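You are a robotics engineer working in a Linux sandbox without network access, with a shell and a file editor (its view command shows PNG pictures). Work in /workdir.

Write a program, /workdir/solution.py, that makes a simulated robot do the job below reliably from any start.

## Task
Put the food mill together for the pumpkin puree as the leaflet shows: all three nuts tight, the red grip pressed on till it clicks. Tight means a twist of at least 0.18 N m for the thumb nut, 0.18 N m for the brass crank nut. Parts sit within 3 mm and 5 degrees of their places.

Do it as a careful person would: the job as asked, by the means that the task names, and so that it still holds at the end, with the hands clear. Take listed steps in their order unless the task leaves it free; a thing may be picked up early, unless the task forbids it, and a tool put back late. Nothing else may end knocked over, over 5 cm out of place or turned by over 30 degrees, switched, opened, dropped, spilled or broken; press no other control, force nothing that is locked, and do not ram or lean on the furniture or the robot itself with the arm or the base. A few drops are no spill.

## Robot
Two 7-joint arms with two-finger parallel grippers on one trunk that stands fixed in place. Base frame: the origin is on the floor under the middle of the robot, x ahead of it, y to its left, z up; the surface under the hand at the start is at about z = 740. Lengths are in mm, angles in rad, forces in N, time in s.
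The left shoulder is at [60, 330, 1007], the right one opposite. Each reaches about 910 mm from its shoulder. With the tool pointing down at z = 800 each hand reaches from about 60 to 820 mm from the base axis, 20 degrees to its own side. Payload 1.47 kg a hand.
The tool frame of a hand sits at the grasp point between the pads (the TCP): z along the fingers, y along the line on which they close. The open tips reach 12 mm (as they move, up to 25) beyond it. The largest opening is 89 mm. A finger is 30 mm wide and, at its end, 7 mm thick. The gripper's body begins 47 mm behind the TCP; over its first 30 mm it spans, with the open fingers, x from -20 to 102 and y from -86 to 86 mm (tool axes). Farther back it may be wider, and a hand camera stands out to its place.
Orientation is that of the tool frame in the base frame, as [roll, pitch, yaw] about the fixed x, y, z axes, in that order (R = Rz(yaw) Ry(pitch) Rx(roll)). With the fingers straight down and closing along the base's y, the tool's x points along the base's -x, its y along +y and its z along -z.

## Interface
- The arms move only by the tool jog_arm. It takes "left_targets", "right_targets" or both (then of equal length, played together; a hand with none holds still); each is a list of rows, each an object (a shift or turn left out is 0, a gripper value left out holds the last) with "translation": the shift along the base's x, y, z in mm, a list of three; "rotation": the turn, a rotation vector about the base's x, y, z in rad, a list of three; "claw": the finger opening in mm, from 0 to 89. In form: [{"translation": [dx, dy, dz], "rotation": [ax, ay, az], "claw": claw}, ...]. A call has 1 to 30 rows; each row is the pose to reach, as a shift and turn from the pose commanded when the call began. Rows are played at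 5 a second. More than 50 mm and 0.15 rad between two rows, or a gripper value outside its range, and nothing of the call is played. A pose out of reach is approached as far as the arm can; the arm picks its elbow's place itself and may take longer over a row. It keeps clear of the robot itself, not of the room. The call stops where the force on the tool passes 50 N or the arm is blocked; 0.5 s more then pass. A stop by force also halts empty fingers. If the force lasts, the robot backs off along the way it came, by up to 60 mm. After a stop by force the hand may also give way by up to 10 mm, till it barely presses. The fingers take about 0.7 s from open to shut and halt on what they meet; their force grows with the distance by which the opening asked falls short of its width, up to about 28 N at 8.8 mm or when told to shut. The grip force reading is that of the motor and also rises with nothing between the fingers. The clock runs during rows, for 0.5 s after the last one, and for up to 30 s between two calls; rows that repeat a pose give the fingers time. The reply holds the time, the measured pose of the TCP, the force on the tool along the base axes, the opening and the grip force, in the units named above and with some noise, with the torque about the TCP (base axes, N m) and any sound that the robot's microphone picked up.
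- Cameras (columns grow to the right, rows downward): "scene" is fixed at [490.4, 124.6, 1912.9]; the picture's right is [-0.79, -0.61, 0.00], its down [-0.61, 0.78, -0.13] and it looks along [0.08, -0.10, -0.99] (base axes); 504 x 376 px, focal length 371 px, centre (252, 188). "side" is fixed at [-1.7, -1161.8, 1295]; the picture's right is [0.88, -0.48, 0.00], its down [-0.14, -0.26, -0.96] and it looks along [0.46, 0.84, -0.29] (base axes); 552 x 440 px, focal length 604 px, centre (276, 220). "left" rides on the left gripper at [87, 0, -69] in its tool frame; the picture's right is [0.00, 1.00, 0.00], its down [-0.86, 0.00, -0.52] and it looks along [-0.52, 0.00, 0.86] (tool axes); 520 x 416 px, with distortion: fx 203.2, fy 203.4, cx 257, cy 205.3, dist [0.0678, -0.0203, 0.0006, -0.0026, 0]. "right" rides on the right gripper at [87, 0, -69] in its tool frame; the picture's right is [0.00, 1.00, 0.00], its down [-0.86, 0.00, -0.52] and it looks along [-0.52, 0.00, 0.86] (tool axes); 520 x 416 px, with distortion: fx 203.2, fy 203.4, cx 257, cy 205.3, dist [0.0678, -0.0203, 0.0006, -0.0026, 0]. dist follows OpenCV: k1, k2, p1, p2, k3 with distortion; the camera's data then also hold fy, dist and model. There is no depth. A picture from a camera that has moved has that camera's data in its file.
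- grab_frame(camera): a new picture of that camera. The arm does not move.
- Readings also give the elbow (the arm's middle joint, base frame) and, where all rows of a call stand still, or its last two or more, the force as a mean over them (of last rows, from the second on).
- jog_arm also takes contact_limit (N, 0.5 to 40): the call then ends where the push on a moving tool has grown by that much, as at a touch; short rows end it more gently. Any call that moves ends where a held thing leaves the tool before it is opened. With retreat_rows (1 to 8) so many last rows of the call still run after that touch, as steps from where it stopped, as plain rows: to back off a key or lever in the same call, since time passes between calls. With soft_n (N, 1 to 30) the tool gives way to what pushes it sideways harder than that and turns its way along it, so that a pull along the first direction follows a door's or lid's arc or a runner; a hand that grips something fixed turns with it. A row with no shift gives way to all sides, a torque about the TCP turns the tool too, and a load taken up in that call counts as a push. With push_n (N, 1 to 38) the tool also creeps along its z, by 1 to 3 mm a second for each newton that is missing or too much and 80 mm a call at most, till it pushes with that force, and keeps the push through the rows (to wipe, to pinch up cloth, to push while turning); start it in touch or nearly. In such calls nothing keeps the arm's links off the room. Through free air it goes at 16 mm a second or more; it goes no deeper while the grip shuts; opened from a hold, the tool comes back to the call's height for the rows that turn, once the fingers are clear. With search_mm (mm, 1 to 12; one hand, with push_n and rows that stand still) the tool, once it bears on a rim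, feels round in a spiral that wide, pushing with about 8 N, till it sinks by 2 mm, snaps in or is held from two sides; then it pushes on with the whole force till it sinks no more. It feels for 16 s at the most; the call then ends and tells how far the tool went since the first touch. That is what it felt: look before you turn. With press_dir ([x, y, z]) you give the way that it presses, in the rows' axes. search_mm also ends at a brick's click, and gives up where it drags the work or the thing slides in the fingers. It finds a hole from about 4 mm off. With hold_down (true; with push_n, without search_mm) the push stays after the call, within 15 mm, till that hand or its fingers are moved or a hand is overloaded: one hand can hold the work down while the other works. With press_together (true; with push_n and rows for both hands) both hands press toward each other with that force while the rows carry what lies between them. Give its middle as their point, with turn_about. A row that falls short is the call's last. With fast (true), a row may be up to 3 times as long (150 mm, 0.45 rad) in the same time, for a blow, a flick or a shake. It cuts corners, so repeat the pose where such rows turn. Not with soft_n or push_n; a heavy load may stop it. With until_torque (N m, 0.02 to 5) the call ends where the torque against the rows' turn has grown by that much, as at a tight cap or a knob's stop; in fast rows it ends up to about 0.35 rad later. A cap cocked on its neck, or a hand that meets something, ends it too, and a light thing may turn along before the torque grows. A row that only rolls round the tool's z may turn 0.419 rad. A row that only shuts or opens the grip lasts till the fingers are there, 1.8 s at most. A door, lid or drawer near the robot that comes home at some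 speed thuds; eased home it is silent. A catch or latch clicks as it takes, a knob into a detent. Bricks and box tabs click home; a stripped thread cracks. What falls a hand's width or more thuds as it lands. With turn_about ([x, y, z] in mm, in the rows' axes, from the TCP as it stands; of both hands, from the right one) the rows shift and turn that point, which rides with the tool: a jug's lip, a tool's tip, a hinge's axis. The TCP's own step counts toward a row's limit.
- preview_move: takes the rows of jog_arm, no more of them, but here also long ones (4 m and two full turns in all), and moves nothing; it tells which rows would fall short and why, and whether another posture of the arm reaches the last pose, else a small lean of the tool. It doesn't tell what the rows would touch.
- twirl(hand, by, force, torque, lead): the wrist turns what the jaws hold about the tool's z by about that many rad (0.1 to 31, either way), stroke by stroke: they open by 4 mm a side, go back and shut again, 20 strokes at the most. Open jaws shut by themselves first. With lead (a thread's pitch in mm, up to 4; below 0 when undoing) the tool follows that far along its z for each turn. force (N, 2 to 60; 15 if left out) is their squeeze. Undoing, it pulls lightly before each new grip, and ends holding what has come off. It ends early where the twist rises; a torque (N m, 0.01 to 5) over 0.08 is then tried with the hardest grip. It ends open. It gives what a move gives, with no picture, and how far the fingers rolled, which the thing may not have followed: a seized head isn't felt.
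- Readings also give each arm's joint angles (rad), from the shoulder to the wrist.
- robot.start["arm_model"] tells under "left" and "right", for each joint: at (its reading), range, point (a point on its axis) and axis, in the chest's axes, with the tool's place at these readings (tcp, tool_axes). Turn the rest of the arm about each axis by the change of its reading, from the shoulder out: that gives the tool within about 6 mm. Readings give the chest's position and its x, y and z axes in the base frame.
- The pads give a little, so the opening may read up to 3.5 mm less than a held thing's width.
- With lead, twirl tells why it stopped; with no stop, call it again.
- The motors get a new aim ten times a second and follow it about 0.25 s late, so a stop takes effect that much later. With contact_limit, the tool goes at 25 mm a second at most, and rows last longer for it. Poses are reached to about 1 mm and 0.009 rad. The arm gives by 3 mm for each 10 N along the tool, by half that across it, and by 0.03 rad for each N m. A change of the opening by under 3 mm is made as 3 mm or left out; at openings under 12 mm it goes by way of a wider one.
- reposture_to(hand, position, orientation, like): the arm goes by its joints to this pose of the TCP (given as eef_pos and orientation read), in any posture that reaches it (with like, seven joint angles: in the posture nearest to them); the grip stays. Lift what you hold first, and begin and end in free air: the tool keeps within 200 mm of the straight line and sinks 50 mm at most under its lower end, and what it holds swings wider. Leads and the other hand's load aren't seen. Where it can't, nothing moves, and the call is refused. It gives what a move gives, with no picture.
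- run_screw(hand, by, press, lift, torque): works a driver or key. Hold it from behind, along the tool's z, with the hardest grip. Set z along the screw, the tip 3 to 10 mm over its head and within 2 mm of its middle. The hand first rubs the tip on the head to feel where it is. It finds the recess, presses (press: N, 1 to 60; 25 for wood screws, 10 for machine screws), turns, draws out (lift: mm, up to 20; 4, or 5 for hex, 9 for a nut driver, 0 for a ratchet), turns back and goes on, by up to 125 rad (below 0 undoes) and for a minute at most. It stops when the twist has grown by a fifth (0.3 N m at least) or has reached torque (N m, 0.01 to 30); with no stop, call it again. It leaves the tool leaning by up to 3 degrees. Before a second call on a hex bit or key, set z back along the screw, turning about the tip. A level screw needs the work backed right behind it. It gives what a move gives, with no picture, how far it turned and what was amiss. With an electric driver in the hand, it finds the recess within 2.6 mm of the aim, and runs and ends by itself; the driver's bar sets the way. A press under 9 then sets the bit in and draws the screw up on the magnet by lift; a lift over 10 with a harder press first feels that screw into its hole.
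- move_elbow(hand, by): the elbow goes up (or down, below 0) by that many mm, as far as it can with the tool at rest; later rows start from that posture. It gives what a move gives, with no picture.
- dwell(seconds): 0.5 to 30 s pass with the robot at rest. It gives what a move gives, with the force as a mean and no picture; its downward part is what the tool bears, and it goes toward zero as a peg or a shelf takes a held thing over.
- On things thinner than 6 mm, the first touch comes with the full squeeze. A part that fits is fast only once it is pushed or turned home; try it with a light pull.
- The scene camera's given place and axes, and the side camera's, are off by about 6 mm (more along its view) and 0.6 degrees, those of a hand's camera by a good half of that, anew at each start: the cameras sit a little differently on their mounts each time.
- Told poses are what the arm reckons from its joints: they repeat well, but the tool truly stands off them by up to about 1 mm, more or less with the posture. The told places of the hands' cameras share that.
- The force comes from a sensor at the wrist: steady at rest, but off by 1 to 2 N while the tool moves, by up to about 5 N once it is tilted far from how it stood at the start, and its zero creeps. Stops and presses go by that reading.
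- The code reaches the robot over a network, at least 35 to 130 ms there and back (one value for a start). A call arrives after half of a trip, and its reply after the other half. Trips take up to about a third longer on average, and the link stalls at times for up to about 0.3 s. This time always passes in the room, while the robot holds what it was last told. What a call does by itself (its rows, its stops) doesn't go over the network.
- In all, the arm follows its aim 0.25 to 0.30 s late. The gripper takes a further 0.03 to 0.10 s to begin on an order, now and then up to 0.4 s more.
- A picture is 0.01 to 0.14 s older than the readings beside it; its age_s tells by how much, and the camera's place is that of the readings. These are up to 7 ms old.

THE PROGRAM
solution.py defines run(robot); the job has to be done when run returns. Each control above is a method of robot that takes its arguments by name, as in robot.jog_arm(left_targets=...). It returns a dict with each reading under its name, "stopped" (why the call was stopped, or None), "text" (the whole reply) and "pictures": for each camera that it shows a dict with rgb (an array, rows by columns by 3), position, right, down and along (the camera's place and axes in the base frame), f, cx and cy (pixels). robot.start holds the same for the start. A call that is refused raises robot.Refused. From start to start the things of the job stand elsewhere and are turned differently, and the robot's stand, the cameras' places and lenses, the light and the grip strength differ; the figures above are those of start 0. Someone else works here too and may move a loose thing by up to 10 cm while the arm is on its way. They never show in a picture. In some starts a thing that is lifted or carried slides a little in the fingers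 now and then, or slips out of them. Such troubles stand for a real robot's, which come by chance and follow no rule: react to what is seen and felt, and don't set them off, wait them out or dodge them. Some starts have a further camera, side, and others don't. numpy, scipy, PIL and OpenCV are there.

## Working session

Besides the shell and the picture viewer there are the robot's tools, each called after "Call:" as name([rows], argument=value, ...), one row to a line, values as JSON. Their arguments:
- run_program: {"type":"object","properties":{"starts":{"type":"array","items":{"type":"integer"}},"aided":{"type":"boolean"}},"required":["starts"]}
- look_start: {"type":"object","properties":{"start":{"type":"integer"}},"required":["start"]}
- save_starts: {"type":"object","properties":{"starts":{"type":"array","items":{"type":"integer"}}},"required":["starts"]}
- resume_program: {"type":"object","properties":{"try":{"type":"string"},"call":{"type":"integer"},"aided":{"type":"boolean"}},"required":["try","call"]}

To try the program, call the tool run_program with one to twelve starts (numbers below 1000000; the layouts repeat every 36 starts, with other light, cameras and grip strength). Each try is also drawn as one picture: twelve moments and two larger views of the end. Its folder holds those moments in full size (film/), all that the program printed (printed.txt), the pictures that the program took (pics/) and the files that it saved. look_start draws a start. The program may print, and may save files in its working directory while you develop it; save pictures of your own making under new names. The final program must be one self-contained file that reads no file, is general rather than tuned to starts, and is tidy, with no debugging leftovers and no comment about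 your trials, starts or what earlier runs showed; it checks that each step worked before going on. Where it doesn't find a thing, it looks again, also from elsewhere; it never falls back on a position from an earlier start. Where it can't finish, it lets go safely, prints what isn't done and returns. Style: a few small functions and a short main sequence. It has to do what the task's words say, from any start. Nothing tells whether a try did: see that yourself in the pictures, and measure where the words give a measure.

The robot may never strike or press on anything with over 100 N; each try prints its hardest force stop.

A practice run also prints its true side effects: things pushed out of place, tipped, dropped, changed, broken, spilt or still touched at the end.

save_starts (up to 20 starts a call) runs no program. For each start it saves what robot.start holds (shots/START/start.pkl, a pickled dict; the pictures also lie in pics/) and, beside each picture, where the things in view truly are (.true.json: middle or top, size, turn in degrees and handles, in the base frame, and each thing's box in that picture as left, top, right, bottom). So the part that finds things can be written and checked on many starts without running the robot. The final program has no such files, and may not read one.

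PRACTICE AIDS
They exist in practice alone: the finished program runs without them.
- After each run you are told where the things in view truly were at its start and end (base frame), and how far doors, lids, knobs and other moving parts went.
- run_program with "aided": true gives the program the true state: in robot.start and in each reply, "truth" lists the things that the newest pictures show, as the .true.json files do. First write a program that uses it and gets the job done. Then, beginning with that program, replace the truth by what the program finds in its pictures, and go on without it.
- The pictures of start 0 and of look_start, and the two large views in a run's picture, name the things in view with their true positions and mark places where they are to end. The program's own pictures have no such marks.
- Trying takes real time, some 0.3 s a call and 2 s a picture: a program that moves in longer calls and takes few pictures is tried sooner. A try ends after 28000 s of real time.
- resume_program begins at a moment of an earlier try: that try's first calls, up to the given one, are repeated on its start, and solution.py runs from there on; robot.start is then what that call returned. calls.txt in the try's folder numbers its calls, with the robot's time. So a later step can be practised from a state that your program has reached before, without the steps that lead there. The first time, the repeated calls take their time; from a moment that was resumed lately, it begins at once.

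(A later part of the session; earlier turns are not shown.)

```bash
cd /workdir && cat src/80_run.py src/90_debug.py src/40_arm.py
```

```text
# ---------------------------------------------------------------- the job

STEPS = [(DISC, None), (PADDLE, None), (SLEEVE, None), (BAR, None), *[(nut, fasten_bar) for nut in THUMB_NUTS],
         (CRANK, None), (BRASS_NUT, fasten_crank), (GRIP, fasten_grip)]


def withdraw(arms):
    """Puts back what the hands carry, lets go of all else and takes them out of the way."""
    for arm in sorted(arms, key=lambda arm: arm.steadying):
        if arm.load:
            with suppress(Failed):
                set_down(arm, arm.origin)
        if arm.load:
            arm.feel(shift(z=TABLE - arm.pose[2, 3]) @ arm.pose)
        arm.let_go()
        arm.park()


def assemble(arms, part, fasten):
    """Mounts a part and fastens it, trying again after mishaps."""
    avoid = []
    for _ in range(8):
        try:
            if not part.mounted:
                carry(arms, part, avoid)
            if part.mounted:
                return fasten and fasten(arms, part)
        except Failed as trouble:
            print(f'Trying again: {trouble}.')
            withdraw(arms)
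            views = locate_mill(arms)
            if part.pose is None or part.pose[2, 3] > TABLE + 28:
                sits(part, views)
    raise Failed(f'the {part.name} could not be fitted')


def run(robot):
    arms = left, right = Arm(robot, 'left'), Arm(robot, 'right')
    left.other, right.other = right, left
    for thing in THINGS:
        thing.pose, thing.mounted = None, False
    to_do = list(STEPS)
    try:
        find_parts(find_fixtures(arms))
        while to_do:
            assemble(arms, *to_do[0])
            del to_do[0]
        set_crank(arms, radians(2))
    except Failed as trouble:
        print(f'Not done: {", ".join(part.name for part, _ in to_do) or "the crank along the bar"} ({trouble}).')
    with suppress(Failed):
        withdraw(arms)


# ================================================================ debug appendix
import pickle, time, traceback
np.set_printoptions(precision=1, suppress=True, linewidth=250)
_MAXFAIL, _MAXWALL = 5, 4500
_LOG, _VIEWS, _S = open('log.txt', 'w'), open('views.pkl', 'wb'), dict(n=0, t=0, truth={}, t0=time.time(), depth=0)
_NM = {'bowl': 'food mill bowl', 'sieve disc': 'sieve disc', 'paddle': 'mill paddle', 'cross bar': 'cross bar', 'crank': 'mill crank', 'red grip': 'crank grip',
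       'brass nut': 'brass crank nut', 'first thumb nut': 'thumb nut', 'second thumb nut': 'thumb nut', 'sleeve': 'bearing sleeve', 'leaflet': 'leaflet'}
_CEN = {'bowl': (-25.5, 11, 66), 'sieve disc': (0, 0, 10.5), 'paddle': (0, 16, 54), 'cross bar': (0, 0, 3), 'crank': (33, 0, 12.5), 'red grip': (0, 0, 21), 'sleeve': (0, 0, 23.5), 'leaflet': (96, 0, 133)}


def _log(*a):
    print('%4d t%.0f w%.0f' % (_S['n'], _S['t'], time.time() - _S['t0']), ' ' * _S['depth'], *a, file=_LOG, flush=True)


def _desc(t, pose=None):
    pose = t.pose if pose is None else pose
    if pose is None:
        return t.name + ' None'
    c = apply(pose, _CEN.get(t.name, (0, 0, 7.5)))
    s = '%s %s y%.1f t%.1f' % (t.name, c, np.degrees(twist(pose)), np.degrees(tilt(pose)))
    T = _S['truth'].get(_NM[t.name])
    if T:
        x = min(T, key=lambda x: norm(c - x['centre']))
        s += ' ERR %s (y%d t%d)' % (c - x['centre'], x['yaw'], x['tilt'])
    return s


class _Proxy:
    def __init__(self, robot):
        self.r, self.start, self.Refused = robot, robot.start, robot.Refused

    def __getattr__(self, name):
        def call(**kw):
            try:
                o = getattr(self.r, name)(**kw)
            except self.Refused as e:
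                _log('REFUSED', name, str(e)[:300])
                raise
            _S['n'] += 1
            if time.time() - _S['t0'] > _MAXWALL:
                raise RuntimeError('dev guard: time')
            _S['t'] = o.get('time', _S['t'])
            if o.get('truth') and name == 'grab_frame':
                for k in {t['name'] for t in o['truth']}:
                    _S['truth'][k] = [t for t in o['truth'] if t['name'] == k]
            if name != 'grab_frame':
                h = 'left' if 'left_targets' in kw or kw.get('hand') == 'left' else 'right'
                extra = [l[:200] for l in o['text'].split('\n') if l and not l.startswith(('left_', 'right_', 'chest', 'time', 'stops so', 'left joints', 'right joints', 'truth'))]
                _log('.', h[0], len(kw.get(h + '_targets', [])) or name[:3], {k: v for k, v in kw.items() if 'targets' not in k and k not in ('press_dir', 'position', 'orientation', 'like', 'hand')} or '', np.array(o[h + '_eef_pos']), np.degrees(o[h + '_orientation']),
                     'F', o[h + '_wrist_force'], 'T', o[h + '_torque'], 'g', o[h + '_finger_gap'], 'q', np.array(o[h + '_joint angles']), 'Ey', o[h + '_elbow'][1], extra or '')
            return o
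        return call


_look = Arm.look


def _look2(arm):
    v = _look(arm)
    v.n = _S['n']
    p = dict(v.lens)
    p['rgb'] = cv2.imencode('.png', p['rgb'])[1]
    pickle.dump(dict(n=v.n, picture=p, side=arm.side, pose=arm.pose, gap=arm.gap, error=arm.camera_error, truth=dict(_S['truth']), load=arm.load and THINGS.index(arm.load),
                     poses=[t.pose for t in THINGS], mounted=[t.mounted for t in THINGS]), _VIEWS)
    _VIEWS.flush()
    _log('look', arm.side)
    return v


Arm.look = _look2


def _trace(name, after=None, before=None):
    f = globals()[name]

    def g(*a, **kw):
        if before:
            _log('>', name, before(*a, **kw))
        _S['depth'] += 1
        try:
            r = f(*a, **kw)
        except Failed as e:
            _log('FAILED in', name, e)
            if e is not _S.get('last'):
                _S['last'], _S['fails'] = e, _S.get('fails', 0) + 1
            if _S['fails'] >= _MAXFAIL or 'blocked' in str(e):
                raise RuntimeError('dev guard')
            raise
        finally:
            _S['depth'] -= 1
        if after:
            _log('=', name, after(r, *a, **kw))
        return r
    globals()[name] = g


_match = match


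def match(*a):
    _S['match'] = r = _match(*a)
    return r


def _plan(r, arms, part, *a):
    if len(r) < 2:
        return 'none'
    return '%.2f %s lean %.0f>%.0f yaw %.0f>%.0f goal %s' % (r[0], r[1].side, *[np.degrees(f(p @ r[2] @ DOWN)) for f in (tilt, twist) for p in (part.pose, r[3])], r[3][:3, 3])


_trace('find', lambda r, t, *a, **k: '%.2f %s' % (r[0], _desc(t, r[1]) if r[1] is not None else t.name))
_trace('calibrate', lambda r, arm: '%s %s %s %s' % (r, arm.camera_error[:3, 3], np.degrees(rotation_vector(arm.camera_error)), _desc(BOWL)))
_trace('find_wall', lambda r, v: r)
_trace('stand_upright', lambda r, t, v: _desc(t))
_bf = best_fit


def best_fit(*a):
    r = _bf(*a)
    _S['match'] = r[0], _S['match'][1]
    return r


_trace('refit_mill', lambda r, *a: '%s m%.2f/%d %s' % (r, *_S['match'], _desc(BOWL)))
_trace('refit_part', lambda r, t, *a: '%s m%.2f/%d %s' % (r, *_S['match'], _desc(t)))
_trace('refit_load', lambda r, arm, v: 'from %s moved %s %s %s' % (_S['held'][:3, 3], (arm.held - _S['held'])[:3, 3], np.degrees(rotation_vector(arm.held @ inv(_S['held']))), _desc(arm.load)))
_rl = refit_load


def refit_load(arm, view):
    _S['held'] = arm.held
    clear = view.clear.copy()
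    _rl(arm, view)
    clear, view.clear = view.clear, clear
    _log('  load match %.2f/%d' % _match(arm.load, arm.load.pose, [view]))
    view.clear = clear


_trace('plan_carry', _plan)
_trace('pick', lambda r, arm, part, *a: 'm%.2f gap %.1f %s' % (_S['match'][0], arm.gap, _desc(part)), lambda arm, part, *a: part.name)
_trace('insert', lambda r, *a: '', lambda *a: '')
_trace('set_down', None, lambda *a: '')
_trace('lower', lambda r, arm, h: '%s above %.1f' % (r, arm.pose[2, 3] - h))
_trace('sits', lambda r, t, v: '%s %s' % (r, t.name))
_trace('assemble', lambda r, arms, t, f: 'DONE ' + t.name, lambda arms, t, f: t.name)
_trace('screw', lambda r, arm, t, *a: '%s %s' % (r, t.name), lambda arm, t, arc, *a: '%s arc %d pitch %.0f' % (arm.side, len(arc), np.degrees(tilt(arc[0] @ DOWN))))
_trace('set_crank', lambda *a: 'SET', lambda *a: '')
_trace('carry')
_trace('gauge', lambda r, arm, t: _desc(arm.load, arm.pose @ arm.held))
_play, _strokes = Arm.play, strokes


def strokes(*a):
    _S['turned'] = 0
    try:
        return _strokes(*a)
    finally:
        _S['turned'] = None


def _play2(arm, *a, **k):
    before, shut = arm.pose, arm.gap < 30
    r = _play(arm, *a, **k)
    if _S.get('turned') is not None and shut and arm.gap < 30:
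        _S['turned'] -= rotation_vector(arm.pose @ inv(before))[2]
        tq = arm.strain[5] + np.cross(arm.pose[:3, 3] - pivot(arm.pose), arm.strain[:3])[2] / 1000
        if _S['turned'] > 35.5 or tq > 0.06:
            arm.robot.grab_frame(camera=arm.side)
            T = _S['truth']
            if T:
                nut = min(T.get('thumb nut', []) + T.get('brass crank nut', []), key=lambda x: norm(x['centre'] - pivot(arm.pose)))
                _log('TQ %.2f tq %.2f gap %.1f z %.1f nut %d bowl %d %s paddle %d crank %d' % (_S['turned'], tq, arm.gap, pivot(arm.pose)[2], nut['yaw'], T['food mill bowl'][0]['yaw'], T['food mill bowl'][0]['centre'][:2], T['mill paddle'][0]['yaw'], T['mill crank'][0]['yaw']))
    return r


Arm.play = _play2
_trace('locate', None, lambda arms, t: t.name)
for _n in 'fasten_bar', 'fasten_crank', 'fasten_grip':
    _trace(_n, None, lambda *a: '')
STEPS = [(p, f and globals()[f.__name__]) for p, f in STEPS]
_run = run


def run(robot):
    try:
        _run(_Proxy(robot))
    except Exception:
        _log(traceback.format_exc())
        print('CRASH', traceback.format_exc()[-300:])
    _log('END')
# ---------------------------------------------------------------- arms

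REACH = 646             # from the shoulder to the wrist joint
GIVE = 0.5              # how far the tool gives way for each newton


def hand_pose(place, yaw, lean=0.0):
    """The tool at place, with its camera toward yaw and its fingers leaning that way from straight down."""
    return shift(*place) @ turn(z=yaw) @ turn(y=-lean) @ DOWN


@lru_cache
def hand_points(gap):
    """Points on the pads, and points on the rest of the hand."""
    skins = [block.skin(step) for block, step in zip(hand_shape(gap), (8, 8, 11, 11, 14, 14, 14, 14, 20, 25))]
    return np.vstack(skins[:2]), np.vstack(skins[2:])


def known(*but):
    return [thing for thing in THINGS if thing.pose is not None and thing not in but]


class Ground:
    """A map of the heights of things, and of further points, widened by each of three margins."""
    MARGINS = 2, 6, 14

    def __init__(self, things, points=np.zeros((1, 3))):
        points = np.vstack([points, *[apply(thing.pose, thing.points) for thing in things]])
        heights = np.zeros((700, 1000), np.float32)
        np.maximum.at(heights, self.cells(points), points[:, 2])
        self.maps = [cv2.dilate(heights, cv2.getStructuringElement(cv2.MORPH_ELLIPSE, (m + 1, m + 1))) + m / 2
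                     for m in self.MARGINS]

    @staticmethod
    def cells(points):
        return (np.clip(points[..., 0] / 2 + 0.5, 0, 699).astype(int),
                np.clip(points[..., 1] / 2 + 500.5, 0, 999).astype(int))

    def overlaps(self, points):
        """For each margin, how far the points would have to rise to be clear."""
        cells = self.cells(points)
        return [(heights[cells] - points[..., 2]).max(-1) for heights in self.maps]


class Arm:
    """An arm with its hand and camera.

    load is the part in its fingers, held that part's pose in the tool, and origin the pose that it was taken from.
    """

    def __init__(self, robot, side):
        self.robot, self.side = robot, side
        self.model = {name: np.array(value) for name, value in robot.start['arm_model'][side].items()}
        self.chest = shift(*robot.start['chest position'])
        self.shoulder = apply(self.chest, self.model['point'][0])
        self.roll_sense = -np.sign(self.model['axis'][6] @ self.model['tool_axes'][2])
        self.home = hand_pose((310, self.shoulder[1], 1060), 0)
        self.wall = abs(self.shoulder[1]) + 150     # the y that it keeps short of; at first no more than it needs
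        self.camera_error = np.eye(4)
        self.load = self.held = self.origin = self.other = None
        self.steadying = False
        self.read(robot.start)
        self.rest = self.wrench

    def read(self, reply):
        def reading(name):
            return np.array(reply[f'{self.side}_{name}'])
        self.pose = shift(*reading('eef_pos'))
        self.pose[:3, :3] = Rotation.from_euler('xyz', reading('orientation')).as_matrix()
        self.gap, self.joints = float(reading('finger_gap')), reading('joint angles')
        self.wrench, self.text = np.r_[reading('wrist_force'), reading('torque')], reply['text']
        if self.load:
            self.load.pose = self.pose @ self.held
            if self.gap < HOLDS[self.load].width - 5:
                part, self.load.pose, self.load = self.load, None, None
                raise Failed(f'the {part.name} slipped out of the fingers')

    @property
    def strain(self):
        """The force and torque on the tool, beyond what it last read in free air."""
        return self.wrench - self.rest

    def look(self):
        return View(self.robot.grab_frame(camera=self.side)['pictures'][self.side], self)

    def forward(self, joints):
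        """The tool's pose and the elbow's place at these joint angles."""
        model, links = self.model, [self.chest]
        for point, axis, change in zip(model['point'], model['axis'], joints - model['at']):
            links.append(links[-1] @ about(point, turn(*axis * change)))
        tool = shift(*model['tcp'])
        tool[:3, :3] = model['tool_axes'].T
        return links[-1] @ tool, apply(links[4], model['point'][3])

    def posture(self, pose):
        """Joint angles for a tool pose, with the elbow up and away from the wall."""
        def misses(joints):
            tool, elbow = self.forward(joints)
            return np.r_[(tool - pose)[:3, 3], 300 * rotation_vector(tool @ inv(pose)),
                         3 * joints[2], joints[4], 0.1 * max(elbow[1] + 175 - self.wall, 0)]
        outward = self.outward(pose)
        roll = np.clip(wrap(twist(pose @ DOWN) - outward), -3, 3)
        start = outward * self.model['axis'][0, 2], 0.1, 0, 2, 0, 1.2 - tilt(pose @ DOWN), self.roll_sense * roll
        return least_squares(misses, start, bounds=self.model['range'].T, ftol=1e-4).x

    def wrist(self, poses):
        """Where the wrist joint is with the tool at these poses."""
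        along = poses[..., :3, 2]
        behind = poses[..., :3, 3] - 247 * along
        inward = self.shoulder - behind
        return behind + 76 * unit(inward - along * (inward * along).sum(-1, keepdims=True))

    def stretch(self, poses):
        return norm(self.wrist(poses) - self.shoulder, axis=-1)

    def room(self, poses, body):
        """How far the wrist, and points that ride with the tool, keep off the wall."""
        return self.wall - np.maximum(apply(poses, body)[..., 1].max(-1), self.wrist(poses)[..., 1] + 100)

    def outward(self, poses):
        return heading(poses[..., :3, 3] - self.shoulder)

    def coordinates(self, pose, roll=0.0):
        """Place, lean and yaw of a tool pose, with the yaw counted as the wrist would roll to it."""
        near = self.outward(pose) + roll
        yaw = near + wrap(twist(pose @ DOWN) - near)
        return np.r_[pose[:3, 3], rotation_vector(pose @ DOWN @ turn(z=-yaw))[:2], yaw]

    def way_to(self, target, step=45):
        """Poses from here to the target, a row apart."""
        a, b = self.coordinates(self.pose, self.roll_sense * self.joints[6]), self.coordinates(target)
        count = 1 + int(max(norm((b - a)[:3]) / step, (norm((b - a)[3:5]) + abs(b - a)[5]) / 0.14))
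        return [shift(*c[:3]) @ turn(*c[3:5]) @ turn(z=c[5]) @ DOWN for c in np.linspace(a, b, count + 1)[1:]]

    def play(self, poses, claws=None, **options):
        """Plays tool poses as rows, with one finger opening or one for each; tells why it stopped, if it did."""
        claws = np.broadcast_to(claws, len(poses))
        for first in range(0, len(poses), 30):
            rows = [{'translation': (pose - self.pose)[:3, 3].tolist(),
                     'rotation': rotation_vector(pose @ inv(self.pose)).tolist(),
                     **({} if claw is None else {'claw': float(claw)})}
                    for pose, claw in zip(poses[first:first + 30], claws[first:])]
            try:
                reply = self.robot.jog_arm(**{f'{self.side}_targets': rows}, **options)
            except self.robot.Refused as reason:
                raise Failed(f'a move of the {self.side} hand was refused ({reason})')
            self.read(reply)
            if reply['stopped']:
                return reply['stopped']

    def follow(self, poses, claw=None):
        """Moves through free air."""
        self.confirm(poses[-1], self.play([*poses, poses[-1]], claw))

    def confirm(self, target, stopped):
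        miss = inv(target) @ self.pose
        if norm(miss[:3, 3]) > 4 or norm(rotation_vector(miss)) > 0.04:
            raise Failed(f'the {self.side} hand fell short ({stopped or "out of reach"})')
        self.rest = self.wrench

    def feel(self, target):
        """Moves slowly toward the target; tells whether it touched something on the way."""
        step = 2 if norm((target - self.pose)[:3, 3]) < 25 else 3.5
        return bool(self.play([*self.way_to(target, step), target], contact_limit=4))

    def rise(self, height):
        self.follow(self.way_to(shift(z=height) @ self.pose, 15))

    def travel(self, target, claw=None):
        """Moves up, over all things and down to the target, once the other arm has made room."""
        if target is not self.home and not self.other.steadying:
            self.other.park()
        load = [apply(self.held, self.load.points[::5])] if self.load else []
        body = np.vstack([*hand_points(20), *hand_points(round(max(self.gap, 20))), *load])
        ground = Ground(known(self.load), apply(self.other.pose, hand_points(89)[1]))

        def lack(poses):
            points = apply(poses, body)
            return np.maximum(ground.overlaps(points)[-1], TABLE + 70 - points[..., 2].min(1))

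        way = np.array([self.pose, *self.way_to(target)])
        heights = way[:, 2, 3] + np.maximum(lack(way) + 25, 0)
        for index, pose in enumerate(way):
            pose[2, 3] = min(heights[:index + 3].max(), heights[max(index - 2, 0):].max())
            while self.stretch(pose) > REACH + 2:
                pose[:2, 3] += 2 * unit(self.shoulder[:2] - pose[:2, 3])
            if 0 < index < len(way) - 1:
                pose[1, 3] -= max(20 - self.room(pose, body), 0)
        if norm(way[0] - self.pose) > 3:
            self.follow(self.way_to(way[0]))
        self.swing(way[1:], lambda poses: np.maximum(lack(poses) + 10, 12 - self.room(poses, body)))
        if norm((target - self.pose)[:3, 3]) > 3 or abs((claw or self.gap) - self.gap) > 2:
            self.follow(self.way_to(target), claw)

    def swing(self, way, danger):
        """Goes by the joints to the end of the way; by stages, where it would stray into danger."""
        joints = self.posture(way[-1])
        dangers = danger(np.array([self.forward(between)[0] for between in np.linspace(self.joints, joints, 15)]))
        if len(way) > 1 and dangers.max() > max(0, dangers[0], dangers[-1]) + 1:
            self.swing(way[:len(way) // 2], danger)
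            self.swing(way[len(way) // 2:], danger)
            return
        try:
            reply = self.robot.reposture_to(hand=self.side, position=way[-1, :3, 3].tolist(), like=joints.tolist(),
                                            orientation=Rotation.from_matrix(way[-1, :3, :3]).as_euler('xyz').tolist())
        except self.robot.Refused:
            self.follow([pose for start, end in zip([self.pose, *way], way) for pose in bridge(start, end)])
        else:
            self.read(reply)
            self.confirm(way[-1], reply['stopped'])

    def park(self):
        if norm((self.pose - self.home)[:3, 3]) > 20:
            self.travel(self.home)

    def shut_on(self, width):
        """Shuts the fingers; tells whether they met something of that width."""
        self.play([self.pose] * 2, 0)
        return -4.5 < self.gap - width < 2.5

    def let_go(self, more=18):
        """Eases off the force on the tool, then opens the fingers by so much."""
        self.load, self.steadying, claw = None, False, min(self.gap + more, 89)
        eased = shift(*np.clip(GIVE * self.strain[:3], -5, (5, 5, 20))) @ self.pose
        self.play([eased] * 4, [None, None, claw, claw])


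def bridge(start, end):
    """The pose end, after as many others as it takes to cover the distance to it in rows."""
    back = (start - end)[:3, 3]
    count = 1 + int(norm(back) / 48)
    return [shift(*back * k / count) @ end for k in range(count - 1, -1, -1)]
```

```bash
cd /workdir && cat src/50_plan.py src/60_look.py
```

```text
# ---------------------------------------------------------------- planning

@dataclass
class Hold:
    """The ways to grip a part."""
    width: float
    zone: tuple                     # the stretch of its z that the pads are to bear on
    levels: tuple                   # how high over its bottom the fingers may end
    pitches: range                  # how far the fingers may lean off its z, in degrees
    spins: tuple = tuple(around(24))
    offsets: tuple = (0,)           # along its x
    twins: tuple = (np.eye(4),)     # the ways round that serve alike

    @property
    def opening(self):
        return round(self.width + 18)

    @property
    def spare(self):
        """How far short of a grasp the fingers may stop."""
        return np.clip(self.zone[1] - self.levels[0] - 4, 2.2, 7)

    def grasp(self, level, pitch, spin=0.0, offset=0.0):
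        """A tool pose in the part's frame."""
        hand = hand_pose((offset, 0, 0), spin, radians(pitch)) @ shift(z=9 - fingertip(self.width))
        return shift(z=level - self.lowest(hand, round(self.width))) @ hand

    @staticmethod
    def lowest(hand, gap):
        return min(apply(hand, pad.corners)[:, 2].min() for pad in hand_shape(gap)[:2])

    def grasps(self, pose, floor):
        """The grasps of the part at this pose that keep off the floor, and how poorly each of them bears."""
        for twin, level, pitch, spin, offset in product(self.twins, self.levels, self.pitches, self.spins, self.offsets):
            hand = pose @ twin @ self.grasp(level, pitch, spin, offset)
            up = UP - hand[:3, 1] * hand[2, 1]
            if hand[2, 2] > 0 or up[2] < 0.3:
                continue
            lowest = min(self.lowest(hand, gap) for gap in (round(self.width), self.opening))
            grasp = inv(pose) @ shift(*up / up[2] * max(floor + 0.8 - lowest, 0)) @ hand
            x, _, z = apply(inv(grasp) @ twin, np.linspace((offset, 0, self.zone[0]), (offset, 0, self.zone[1]), 20)).T
            bears = np.mean((abs(x) < 14) & (abs(fingertip(self.width) - 12.5 - z) < 12))
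            poorly = max(1 - bears * max(np.ptp(self.zone) / 9, 1), 0)
            if poorly < 0.6:
                yield grasp, 2 * poorly + 0.004 * abs(offset - self.offsets[0])


@dataclass
class Seat:
    """Where a part goes."""
    host: Thing
    x: float                        # along the host's x
    height: float                   # of its bottom over the table
    entry: float                    # how far above that it first meets the mill
    spins: tuple = tuple(around(24))
    travel: float = 0               # how far it goes down when it is fastened

    @property
    def home(self):
        return shift(z=-self.travel) @ self.pose

    @property
    def pose(self):
        x, y, _ = apply(self.host.pose, (self.x, 0, TABLE + self.height + self.entry - self.host.pose[2, 3]))
        return shift(x, y, TABLE + self.height) @ turn(z=twist(self.host.pose))


NUT_HOLD = Hold(25.2, (5, 15), (2.5, -1), range(-88, 89, 8))
PIN_HOLD = Hold(8, (12, 25), (13,), range(48, 81, 8), offsets=(PIN,))
HOLDS = {DISC: Hold(18, (5, 21), (10, 6), range(-24, 25, 8)),
         PADDLE: Hold(11.6, (62, 87), (62,), range(-24, 49, 8)),
         SLEEVE: Hold(22, (20, 47), (28, 18), range(-88, 89, 8), twins=(np.eye(4), shift(z=47) @ DOWN)),
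         BAR: Hold(28, (0, 6), (0.8,), range(-15, 16, 5), (0, pi), (0, -20, 20, -40, 40)),
         CRANK: Hold(24, (0, 10), (2,), range(-24, 25, 8), (0, pi), (30, 18, 42)),
         GRIP: Hold(27.6, (28, 38), (20,), range(-88, 89, 8)),
         **dict.fromkeys((*THUMB_NUTS, BRASS_NUT), NUT_HOLD)}
SEATS = {DISC: Seat(BOWL, 0, 33, 0),
         PADDLE: Seat(DISC, 0, 36.3, 18, (0,)),
         SLEEVE: Seat(PADDLE, 0, 66, 78),
         BAR: Seat(BOWL, 0, 113.4, 31, (0, pi)),
         THUMB_NUTS[0]: Seat(BOWL, STUD, 126.8, 5, travel=6.8),
         THUMB_NUTS[1]: Seat(BOWL, -STUD, 126.8, 5, travel=6.8),
         CRANK: Seat(PADDLE, 0, 123.5, 21, (0,)),
         BRASS_NUT: Seat(PADDLE, 0, 139, 5, travel=5.5),
         GRIP: Seat(CRANK, PIN, 135, 13.5, travel=1.5)}
APPROACH = shift(z=-55)
NOTCH = 0.133           # the turn between the poses of an arc


def effort(arm, poses, ground, gap, rise=0.0):
    """How awkward each tool pose is; infinite where it or the pose so much above is out of reach, or it hits something."""
    lean, outward = tilt(poses @ DOWN), arm.outward(poses)
    roll = abs(wrap(twist(poses @ DOWN) - outward))
    sideways = sin(lean) * sin(heading(poses[:, :3, 2]) - outward)
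    stretch = np.maximum(arm.stretch(poses), arm.stretch(shift(z=rise) @ poses))
    cost = (0.3 * lean + 0.6 * lean ** 2 + 0.4 * sideways ** 2 + 0.03 * roll ** 2 + np.maximum(-poses[:, 2, 0], 0)
            + 0.2 * stretch / REACH + 0.03 * np.maximum(stretch + 8 - REACH, 0)
            + np.maximum(-arm.wrist(poses)[:, 1] / arm.shoulder[1], 0))
    able = ((stretch < REACH) & (roll < 2.45) & (lean < 1.55) & (norm(arm.wrist(poses)[:, :2], axis=1) > 230)
            & (poses[:, 1, 3] / arm.shoulder[1] > -0.7))
    if able.any():
        pads, rest = (apply(poses[able], points) for points in hand_points(gap))
        wrist = (poses[able, :3, 3] - 247 * poses[able, :3, 2] - np.outer(45 + 76 * sin(lean[able]), UP))[:, None]
        rest = np.hstack([rest, wrist + [(x, y, 0) for x, y in product((-25, 0, 25), repeat=2)]])
        hits, close, near = (overlap > 0 for overlap in ground.overlaps(np.hstack([pads, rest])))
        low = rest[:, len(hand_points(gap)[1]) // 8:, 2].min(1) - TABLE
        room = np.minimum(low - 10, arm.room(poses[able], hand_points(gap)[1]))
        cost[able] += np.where(hits | (room < 8), np.inf, close + 0.3 * near + np.maximum(1 - room / 40, 0))
    return np.where(able, cost, np.inf)


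def plan_carry(arms, part, goals, rise, sweep, avoid):
    """The cheapest way to take the part to one of the goals: its cost, the arm, the grasp and the goal.

    Grasps whose fingers close along one of the directions in avoid are shunned.
    """
    hold, ground, best = HOLDS[part], Ground(known(part)), (np.inf,)
    floor = max(apply(part.pose, part.points)[:, 2].min(), TABLE)
    grasps, costs = map(np.array, zip(*hold.grasps(part.pose, floor)))
    hands, goals = part.pose @ grasps, np.concatenate([goals @ twin for twin in hold.twins])
    costs += sweep.clutter(apply(hands, hand_points(hold.opening)[0]), floor)
    costs += sum(2 * (hands[:, :3, 1] @ direction) ** 8 for direction in avoid)
    for arm in arms:
        picks = costs + np.maximum(*(effort(arm, hands @ back, ground, hold.opening, 40) for back in (np.eye(4), APPROACH)))
        for index in picks.argsort():
            if picks[index] >= best[0]:
                break
            totals = picks[index] + effort(arm, goals @ grasps[index], ground, hold.opening, rise)
            if totals.min() < best[0]:
                best = totals.min(), arm, grasps[index], goals[totals.argmin()]
    return best


def stopovers(part, tip, sweep):
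    """Poses at this tip on a free spot of the table that both arms reach, from which the part is easy to mount."""
    ground, seat, goals = Ground(known(part)), SEATS[part], []
    spots = np.array([shift(x, y) for x, y in product(range(420, 561, 15), range(-180, 181, 15))])
    room = np.array([(r * cos(a), r * sin(a), TABLE) for r in range(0, 50, 4) for a in around(48)])
    for toward in (-pi / 2, -pi / 4, 0, pi / 4, pi / 2) if tip else (twist(seat.pose),):
        attitude = turn(z=toward) @ turn(y=radians(tip))
        covered = apply(spots, np.vstack([room, apply(rest(part, attitude), part.points[::4])]) * (1, 1, 0) + TABLE * UP)
        costs = (10 * (ground.overlaps(covered)[-1] > 0) + sweep.clutter(covered, TABLE)
                 + norm(spots[:, :2, 3] - (470, 0), axis=1) / 1500)
        if costs.min() < 10:
            goals += [spots[costs.argmin()] @ rest(part, attitude @ turn(z=spin)) for spin in seat.spins]
    return np.array(goals).reshape(-1, 4, 4)


def turning_arc(arm, nut, ground):
    """The best run of free tool poses that grip the nut and go clockwise round it; and its worth."""
    base, best = shift(*SEATS[nut].home[:3, 3]), (0, None)
    for pitch in range(0, 33, 8):
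        poses = np.array([base @ NUT_HOLD.grasp(3.5, pitch, arm.outward(base) + a) for a in np.arange(2.39, -2.4, -NOTCH)])
        blocked = effort(arm, poses, ground, NUT_HOLD.opening, 35) > 1.5
        for run in np.split(np.arange(len(poses)), np.flatnonzero(np.diff(blocked)) + 1):
            worth = np.sqrt(len(run)) * (1.3 if pitch == 0 else 1 - pitch / 100)
            if not blocked[run[0]] and len(run) > 4 and worth > best[0]:
                best = worth, poses[run]
    return best


def plan_steadying(arms):
    """Which arm holds the crank by its pin, with which grasp, and the arc on which the other one turns the brass nut."""
    hands = np.array([CRANK.pose @ grasp for grasp, _ in PIN_HOLD.grasps(CRANK.pose, TABLE)])
    ground, best = Ground(known()), (-np.inf,)
    for arm in arms:
        costs = np.maximum(*(effort(arm, hands @ back, ground, 30, 40) for back in (np.eye(4), APPROACH)))
        for hand, cost in zip(hands[costs < 3], costs[costs < 3]):
            body = apply(hand, np.vstack([block.skin(5) for block in hand_shape(30)]))
            worth, arc = turning_arc(arm.other, BRASS_NUT, Ground(known(), body + (0, 0, 6)))
            if worth and min(worth, 5) - cost > best[0]:
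                best = min(worth, 5) - cost, arm, inv(CRANK.pose) @ hand, arc
    return best[1:]
# ---------------------------------------------------------------- looking round

FLAT = (20, 20, 0.01, 1e-5, 1e-5, 0.3)
NUDGES = np.array([shift(x, y) @ turn(z=yaw / 50) for x, y, yaw in product(range(-18, 19, 2), range(-18, 19, 2), range(-8, 9))])
TURNS = np.array([turn(z=yaw) for yaw in around(240)])


def nearest(arms, place):
    return min(arms, key=lambda arm: norm(arm.shoulder - place))


def overview(arms, attempt=0):
    """Views of the whole table, from other places at each attempt."""
    views = []
    for arm in arms:
        for x, y in (400, 300), (670, 320), (680, 150), (480, 70):
            place = np.array([x + 25 * sin(2 * attempt), (y - 40 * sin(attempt) ** 2) * np.sign(arm.shoulder[1]), 1000])
            arm.travel(hand_pose(place, 0, 0.3 + x / 3000), 89)
            views.append(arm.look())
    return views


def close_views(arm, place, attempt=0):
    """Two views from above of what lies at this place."""
    views, height = [], max([930] + [thing.place[2] + 75 for thing in known() if thing.mounted])
    sides = place[:2] - (70, 0) + np.outer((-80, 80), (sin(attempt), cos(attempt)))
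    for x, y in sorted(sides, key=lambda side: norm(side - arm.pose[:2, 3])):
        ahead = np.clip(x, 400, 750)
        arm.travel(hand_pose((ahead, min(y, arm.wall - 135), height), 0, np.clip(0.45 + (x - ahead) / 280, 0, 0.75)), 89)
        views.append(arm.look())
    return views


def calibrate(arm):
    """Corrects the arm's camera, and the bowl's pose, by three views of the bowl."""
    toward = (BOWL.place - arm.shoulder)[:2]
    place, views, results = (*arm.shoulder[:2] + toward * min(1, 640 / norm(toward)), 965), [], []
    for roll in -1.7, 0, 1.7:
        arm.travel(hand_pose(place, heading(toward) + roll), 89)
        views.append(arm.look())
    for depth in range(-10, 11, 5):
        arm.camera_error = shift(z=depth)
        pose = fit(BOWL, BOWL.pose, views, slack=FLAT, reaches=(10, 8, 6, 5, 4, 3, 2, 2), calibrate=arm)
        results.append((match(BOWL, pose, views)[0], pose, arm.camera_error))
    share, BOWL.pose, arm.camera_error = max(results, key=lambda result: result[0])
    return share > 0.45


def find_wall(views):
    """The y of the wall on the left: its foot is a dark line all along the table."""
    x, y = np.meshgrid(np.arange(420, 950, 6), np.arange(400, 900, 3))
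    dips, across = [], np.ones((21, 1))
    for view in views:
        pixels = view.project(np.dstack([x, y, 0 * x + TABLE]))
        light = np.log(sample(view.image.mean(2), pixels) + 15)
        seen = cv2.erode(sample(view.clear, pixels, cv2.INTER_NEAREST), across)
        dips.append(np.ma.masked_where(seen == 0, cv2.morphologyEx(light, cv2.MORPH_BLACKHAT, across)))
    dips = np.ma.hstack(dips)
    darkness = np.ma.median(dips, axis=1).filled(0) * (dips.count(1) > 40)
    return y[darkness.argmax(), 0] if darkness.max() > 0.15 else None


def find_fixtures(arms):
    """Finds the wall, the bowl and the leaflets and corrects the cameras; gives the views of the table."""
    for attempt in range(3):
        views, BOWL.pose = overview(arms, attempt), None
        share, BOWL.pose = find(BOWL, Sweep(views, TABLE_AREA), [], 3, FLAT)
        if share and all(calibrate(arm) for arm in arms[::-1]):
            break
    else:
        raise Failed('the bowl was not found')
    wall = find_wall([view for view in views if view.eye[1] > 0])
    for arm in arms:
        arm.wall = wall or arm.wall
    for leaflet in LEAFLETS:
        share, pose = find(leaflet, Sweep(views, LEAFLET_AREA, known()), known(), 2, FLAT)
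        leaflet.pose = pose if share > 0.35 else None
    return views


def find_parts(views, first=None, wrong=()):
    """Finds all loose parts anew, beginning with first, which is not at any of the wrong places."""
    loose = sorted((part for part in PARTS if not part.mounted), key=lambda part: part is not first)
    sweep = Sweep(views, TABLE_AREA, known(*loose))
    for part in loose:
        part.pose = None
    for part in loose:
        share, pose = find(part, sweep, known(), 12 if part in (PADDLE, SLEEVE, first) else 5,
                           wrong=wrong if part is first else ())
        part.pose = pose if share > (0.05 if part is first else 0.2) else None


def stand_upright(part, views):
    """Sets the part's pose upright where the views agree with that about as well."""
    if tilt(part.pose) < 0.35:
        pose = shift(*part.place) @ turn(z=twist(part.pose)) @ shift(*-np.array(part.middle))
        pose = fit(part, pose, views, known(part), (5, 5, 5, 1e-4, 1e-4, 0.2))
        if match(part, pose, views, known(part))[0] > match(part, part.pose, views, known(part))[0] - 0.04:
            part.pose = pose


def locate(arms, part):
    """Finds a loose part from close by, searching the table again where it is not there; gives the close views."""
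    wrong = []
    for attempt in range(5):
        if part.pose is None:
            find_parts(overview(arms, attempt + 1), part, wrong)
        if part.pose is not None:
            place, part.pose = part.place, None
            views = close_views(nearest(arms, place), place, attempt)
            share, pose = find(part, Sweep(views, (place[:2] - 125, place[:2] + 125), known()), known())
            if share > 0.34 - 0.03 * attempt:
                part.pose = pose
                stand_upright(part, views)
                part.pose = on_table(part, part.pose)
                return views
            if share < 0.2:
                wrong.append(place)
    raise Failed(f'the {part.name} was not found')


def move_mill(pose):
    change = pose @ inv(BOWL.pose)
    for thing in [BOWL, *(part for part in PARTS if part.mounted)]:
        thing.pose = change @ thing.pose


def locate_mill(arms):
    """Finds the bowl again, in case it was moved; gives close views of it."""
    for attempt in range(4):
        views = close_views(nearest(arms, BOWL.place), BOWL.place, attempt)
        if refit_mill(views, 0.45 - 0.04 * attempt):
            return views
        share, pose = find(BOWL, Sweep(overview(arms, attempt), TABLE_AREA), [], 3, FLAT)
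        if share > 0.2:
            move_mill(pose)
    raise Failed('the bowl was not found')


def refit_mill(views, least=0.3):
    """Updates the mill's pose, which may have been nudged; tells whether the views bear it out."""
    others = [thing for thing in known(BOWL) if not thing.mounted]
    if match(BOWL, BOWL.pose, views, others)[1] < 100:
        return True
    starts = likeliest(BOWL, BOWL.pose, views, others, about(BOWL.pose[:3, 3], NUDGES), 3)
    share, pose = best_fit(BOWL, [BOWL.pose, *starts], views, others, (3, 3, 0.01, 1e-5, 1e-5, 0.03))
    if share > least:
        move_mill(pose)
    return share > least


def refit_part(part, views):
    """Updates the pose of a part in the mill, which may have turned, dipped or gone down; tells whether it shows there."""
    seat, dips = SEATS[part], (0, 0.1) if part is CRANK else (0,)
    starts = [part.pose] if part in (PADDLE, CRANK) else [shift(z=-down) @ seat.pose for down in {0, seat.travel}]
    if part is CRANK or part is PADDLE and len(views) > 1:
        level = shift(*seat.pose[:3, 3]) @ turn(z=twist(part.pose))
        for dip in dips:
            starts += [*likeliest(part, level @ turn(y=dip), views, (), about(level[:3, 3], TURNS), 3)]
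    share, pose = best_fit(part, starts, views, known(part), (1, 1, 0.4 + seat.travel / 5, 0.01, 0.01, 0.02))
    if share < (0.35 if part is CRANK else 0.25):
        return False
    if part is CRANK and GRIP.mounted:
        GRIP.pose = pose @ inv(part.pose) @ GRIP.pose
    part.pose = pose
    return True


def inspect(arm, *parts):
    """Takes a look to update the poses of the mill and of these parts in it."""
    view = arm.look()
    if not refit_mill([view]):
        raise Failed('the bowl is not where it was')
    for part in parts:
        if not refit_part(part, [view]):
            raise Failed(f'the {part.name} is not in its place')


def refit_load(arm, view):
    """Updates how the part lies in the fingers, where it may have slid or swung, and takes it out of the view."""
    part, pads, results = arm.load, arm.pose @ shift(z=15), []
    for index, (slide, swing) in enumerate([(0, 0), *product((0, 4, 8), (0, -0.2, 0.2))]):
        start = shift(z=-slide) @ pads @ turn(y=swing) @ inv(pads) @ part.pose
        slack = (2, 0.7, 1, 0.03, 0.1, 0.03) if index else (2, 0.7, 0.4, 0.015, 0.015, 0.03)
        pose = fit(part, start, [view], slack=slack, axes=arm.pose[:3, :3], reaches=(6, 5, 4, 3, 2, 2))
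        results.append((match(part, pose, [view])[0] - 0.06 * bool(index), pose))
    part.pose = max(results, key=lambda result: result[0])[1]
    arm.held = inv(arm.pose) @ part.pose
    view.blank(view.clear, part)
```

```bash
cd /workdir && cat src/10_geometry.py src/20_shapes.py
```

```text
"""Assembles the food mill with both arms, guided by the hand cameras and the wrist forces.

Lengths are in mm and angles in rad. A pose is a 4 x 4 matrix. A part's origin lies at its
bottom, with z along its bore; the bowl's x runs along its studs, away from its handle.
"""
import re
from contextlib import suppress
from dataclasses import dataclass
from functools import lru_cache
from itertools import product

import cv2
import numpy as np
from numpy import arctan2, cos, hypot, pi, radians, sin
from numpy.linalg import inv, norm
from scipy.optimize import least_squares
from scipy.spatial.transform import Rotation

TABLE = 740.0
UP = np.array([0.0, 0.0, 1.0])
DOWN = np.diag([1.0, -1.0, -1.0, 1.0])


class Failed(Exception):
    """A step could not be done."""


# ---------------------------------------------------------------- geometry

def shift(x=0.0, y=0.0, z=0.0):
    pose = np.eye(4)
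    pose[:3, 3] = x, y, z
    return pose


def turn(x=0.0, y=0.0, z=0.0):
    pose = np.eye(4)
    pose[:3, :3] = cv2.Rodrigues(np.array([x, y, z], float))[0]
    return pose


def about(point, motion):
    """The motion, or each of a stack, made about this point instead of the origin."""
    return shift(*point) @ motion @ shift(*-np.array(point))


def rotation_vector(pose):
    return Rotation.from_matrix(pose[:3, :3]).as_rotvec()


def apply(pose, points):
    """Moves points by a pose, or by each of a stack of poses."""
    origin = pose[:3, 3] if pose.ndim == 2 else pose[:, None, :3, 3]
    return np.asarray(points) @ pose[..., :3, :3].swapaxes(-1, -2) + origin


def unit(vectors):
    return vectors / (norm(vectors, axis=-1, keepdims=True) + 1e-9)


def heading(vector):
    return arctan2(vector[..., 1], vector[..., 0])


def wrap(angle):
    return (angle + pi) % (2 * pi) - pi


def around(count):
    return np.arange(count) * 2 * pi / count


def spread(low, high, step):
    return np.linspace(low, high, 2 + int(abs(high - low) / step))


def tilt(pose):
    return np.arccos(np.clip(pose[..., 2, 2], -1, 1))


def twist(pose):
    """The heading of its x once it is set upright by the shortest way."""
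    x, z = pose[..., :3, 0], pose[..., :3, 2]
    return heading(x - z * x[..., 2:] / (1 + z[..., 2:] + 1e-9))


# ---------------------------------------------------------------- shapes

def line(*corners):
    """Points along a polyline, each with its direction: rows of six numbers."""
    rows = []
    for a, b in zip(np.array(corners, float), np.array(corners[1:], float)):
        count = int(np.clip(norm(b - a) / 2.5, 1, 12 + norm(b - a) / 12))
        steps = (np.arange(count)[:, None] + 0.5) / count
        rows.append(np.hstack([a + steps * (b - a), np.tile(unit(b - a), (count, 1))]))
    return np.vstack(rows)


def moved(pose, edges):
    return np.hstack([apply(pose, edges[:, :3]), edges[:, 3:] @ pose[:3, :3].T])


class Round:
    """A body of revolution about z (or a hole of that form), with sharp edges at the given rims."""

    def __init__(self, z, r, at=np.eye(4), hole=False, rims=(0, -1)):
        self.z, self.r = np.array(z, float), np.broadcast_to(r, len(z))
        self.at, self.back, self.hole = at, inv(at), hole
        self.rims = np.zeros((0, 6))
        for z, r in zip(self.z[list(rims)], self.r[list(rims)]):
            a = around(int(12 * np.sqrt(r / 2.5)))
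            self.rims = np.r_[self.rims, np.c_[r * cos(a), r * sin(a), z + 0 * a, -sin(a), cos(a), 0 * a]]

    def edges(self, eye):
        rows, eye = [self.rims], apply(self.back, eye)
        for i in range(0 if self.hole else len(self.z) - 1):
            z, r = self.z[i:i + 2], self.r[i:i + 2]
            graze = (r[0] + (r[1] - r[0]) / (z[1] - z[0]) * (eye[2] - z[0])) / (hypot(*eye[:2]) + 1e-9)
            if abs(graze) < 1:
                sides = heading(eye) + np.arccos(graze) * np.array([-1, 1])
                rows += [line(*np.c_[r * cos(a), r * sin(a), z]) for a in sides]
        return moved(self.at, np.vstack(rows))

    def skin(self, step):
        rings = [(z, np.interp(z, self.z, self.r)) for z in spread(self.z[0], self.z[-1], step)]
        rings += [(self.z[-1], r) for r in np.arange(0, self.r[-1], step) if self.r[-1] < 70]
        return apply(self.at, [(r * cos(a), r * sin(a), z) for z, r in rings for a in spread(0, 2 * pi, step / (r + 2))])

    def contains(self, points, margin):
        x, y, z = apply(self.back, points).T
        return ((z > self.z[0] - margin) & (z < self.z[-1] + margin)
                & (x * x + y * y < (np.interp(z, self.z, self.r) + margin) ** 2))


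class Block:
    """A box (or a hole of that form)."""

    def __init__(self, x, y, z, at=np.eye(4), hole=False):
        self.low, self.high = np.sort([x, y, z]).T
        self.at, self.back, self.hole = at, inv(at), hole
        self.corners = apply(at, list(product(x, y, z)))
        self.rims = np.vstack([line(self.corners[i], self.corners[i + step])
                               for step in (1, 2, 4) for i in range(8) if not i & step])

    def edges(self, eye):
        return self.rims

    def skin(self, step):
        points = np.array(list(product(*(spread(*ends, step) for ends in zip(self.low, self.high)))))
        return apply(self.at, points[((points == self.low) | (points == self.high)).any(1)])

    def contains(self, points, margin):
        points = apply(self.back, points)
        x, y, z = np.moveaxis(np.maximum(self.low - points, points - self.high), -1, 0)
        return np.maximum(np.maximum(x, y), z) < margin


class Wire:
    """The edge of a thin sheet."""
    hole = False

    def __init__(self, *corners):
        self.rims = line(*corners)

    def edges(self, eye):
        return self.rims

    def skin(self, step):
        return self.rims[:, :3]

    def contains(self, points, margin):
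        return np.zeros(len(points), bool)


def bore(z, r, x=0):
    return Round(z, r, shift(x), hole=True)


@dataclass(eq=False)
class Thing:
    name: str
    shape: list
    middle: tuple           # a point on its axis, about where its bulk is
    paint: str = None       # a colour that tells it from the rest
    yaws: tuple = (0,)      # the turns about its z that are told apart in a search
    tips: tuple = (0,)      # how far from upright it may come to rest, in degrees
    pose: np.ndarray = None
    mounted: bool = False

    def __post_init__(self):
        self.points = np.vstack([piece.skin(4) for piece in self.shape if not piece.hole])
        self.radius = norm(self.points - self.middle, axis=1).max()
        self.box = Block(*np.c_[self.points.min(0), self.points.max(0)])

    @property
    def place(self):
        return apply(self.pose, self.middle)

    def hides(self, points, eye):
        """Which points it hides from eye, all in its own frame."""
        start = np.maximum(norm(points - self.middle, axis=1) - self.radius, 0)
        steps = start[:, None] + np.r_[0.8, 1.3, 2, 3, 4.5, np.arange(6, min(2 * self.radius, 240), 3)]
        rays = points[:, None] + unit(eye - points)[:, None] * steps[..., None]
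        hit = self.box.contains(rays, 0)
        rays, inside = rays[hit], np.zeros(hit.sum(), bool)
        for piece in self.shape:
            inside = inside & ~piece.contains(rays, 0.2) if piece.hole else inside | piece.contains(rays, -0.2)
        hit[hit] = inside
        return hit.any(1)

    def outline(self, pose, eye):
        """The edges that show from eye when it is at pose, in its own frame."""
        eye = apply(inv(pose), eye)
        edges = np.vstack([piece.edges(eye) for piece in self.shape])
        return edges[~self.hides(edges[:, :3], eye)]


class Mill(Thing):
    """The bowl. Parts in it go with it and hide some of its edges; the bar adds its own."""

    def outline(self, pose, eye):
        edges = super().outline(pose, eye)
        if BAR.mounted:
            at = inv(self.pose) @ BAR.pose
            edges = np.vstack([edges, moved(at, BAR.outline(pose @ at, eye))])
        for part in PARTS:
            if part.mounted:
                back = inv(part.pose) @ self.pose
                edges = edges[~part.hides(apply(back, edges[:, :3]), apply(back @ inv(pose), eye))]
        return edges


def nut(name, paint):
    return Thing(name, [Round((0, 5), 6, rims=(0,)), Round((5, 15), 12.6), bore((0, 15), 2.8)],
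                 (0, 0, 9), paint, tips=(0, 45, 90))


HANDLE = turn(z=radians(145)) @ shift(z=99) @ turn(y=pi / 2)
BLADE = [(55 * cos(a), 55 * sin(a), 1.6 + 7.2 * a) for a in np.linspace(0, radians(206), 40)]
STUD, PIN = 106, 66
BOWL = Mill('bowl', [
    Round((29, 109.2), (65, 95.8), rims=(1,)), bore((33, 109.2), (62, 91.5)),
    Round((28, 33), 52.5, hole=True, rims=(1,)),
    Round((92, 115), 3.5, HANDLE, rims=()), Round((115, 200), 10.5, HANDLE),
    *[Block((91 * s, 118.7 * s), (-15, 15), (110, 113)) for s in (-1, 1)],
    *[Round((113, 131.5), 2.5, shift(STUD * s), rims=(1,)) for s in (-1, 1)],
    *[Round((0, 9), 6, turn(z=a) @ shift(96), rims=(1,)) for a in around(3) - pi / 2],
    *[Round((0, 50), 3.5, turn(z=a) @ shift(97, 0, 7) @ turn(y=-0.5), rims=()) for a in around(3) - pi / 2],
], (0, 0, 80), yaws=around(72))
DISC = Thing('sieve disc', [Round((0, 3.3), 60.5, rims=()), Round((3.3, 21), 9, rims=()),
                            Wire(*[(55.2 * cos(a), 55.2 * sin(a), 3.4) for a in spread(0, 2 * pi, 0.08)])], (0, 0, 5), 'dotted')
PADDLE = Thing('paddle', [
    Round((0, 29.7), 13.3, rims=(1,)), Round((29.7, 87.5), 5.8), Block((-3.7, 3.7), (-3.7, 3.7), (87.5, 97.8)),
    Round((97.8, 108), 3, rims=(1,)), Wire(BLADE[0] * np.array([0.25, 0.25, 1]), *BLADE, BLADE[-1] * np.array([0.25, 0.25, 1])),
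], (0, 0, 25), yaws=around(12), tips=(0, 15))
SLEEVE = Thing('sleeve', [Round((0, 47), 11), bore((0, 47), 6.2)], (0, 0, 23.5), 'white', tips=(0, 90))
BAR = Thing('cross bar', [Block((-119, 119), (-14, 14), (0, 6)), bore((0, 6), 6.3),
                          bore((0, 6), 3.5, -STUD), bore((0, 6), 3.5, STUD)], (0, 0, 3), yaws=around(72) / 2)
CRANK = Thing('crank', [Block((-12.5, 78.5), (-12, 12), (0, 10)), Round((10, 25), 4, shift(PIN)),
                        Block((-3.85, 3.85), (-3.85, 3.85), (0, 10), hole=True)], (33, 0, 5), 'black', around(48))
GRIP = Thing('red grip', [Round((0, 14, 33, 42), (8.8, 10.7, 13.8, 10.5)), bore((0, 20), 4)], (0, 0, 24), 'red', tips=(0, 82))
THUMB_NUTS = nut('first thumb nut', 'black'), nut('second thumb nut', 'black')
BRASS_NUT = nut('brass nut', 'brass')
LEAFLETS = [Thing('leaflet', [Block((0, 3), (-210, 210), (0, 306), turn(y=radians(30)))], (0, 0, 0),
                  yaws=radians(np.arange(-12, 13, 1.5))) for _ in range(2)]
PARTS = DISC, PADDLE, BAR, CRANK, GRIP, BRASS_NUT, *THUMB_NUTS, SLEEVE
THINGS = BOWL, *LEAFLETS, *PARTS


def fingertip(gap):
    """How far the fingers reach beyond the tool's origin."""
    return 55 * cos(np.arcsin((gap - 18.4) / 110)) - 30.2


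@lru_cache
def hand_shape(gap):
    """Boxes round the two fingers, then round their links, the body, the camera and the wrist."""
    tip, half = fingertip(gap), gap / 2
    return [*[Block((-15, 15), (s * half, s * (half + 8)), (tip - 25, tip)) for s in (-1, 1)],
            *[Block((-15, 15), (s * half, s * (half + 16)), (tip - 60, tip - 25)) for s in (-1, 1)],
            *[Block((-18, 18), (s * half, s * (half + 40)), (tip - 90, tip - 55)) for s in (-1, 1)],
            Block((-20, 20), (-55, 55), (-77, -47)), Block((20, 104), (-18, 18), (-140, -47)),
            Block((-40, 40), (-55, 55), (-150, -77)), Block((-60, 45), (-42, 42), (-290, -100))]
```

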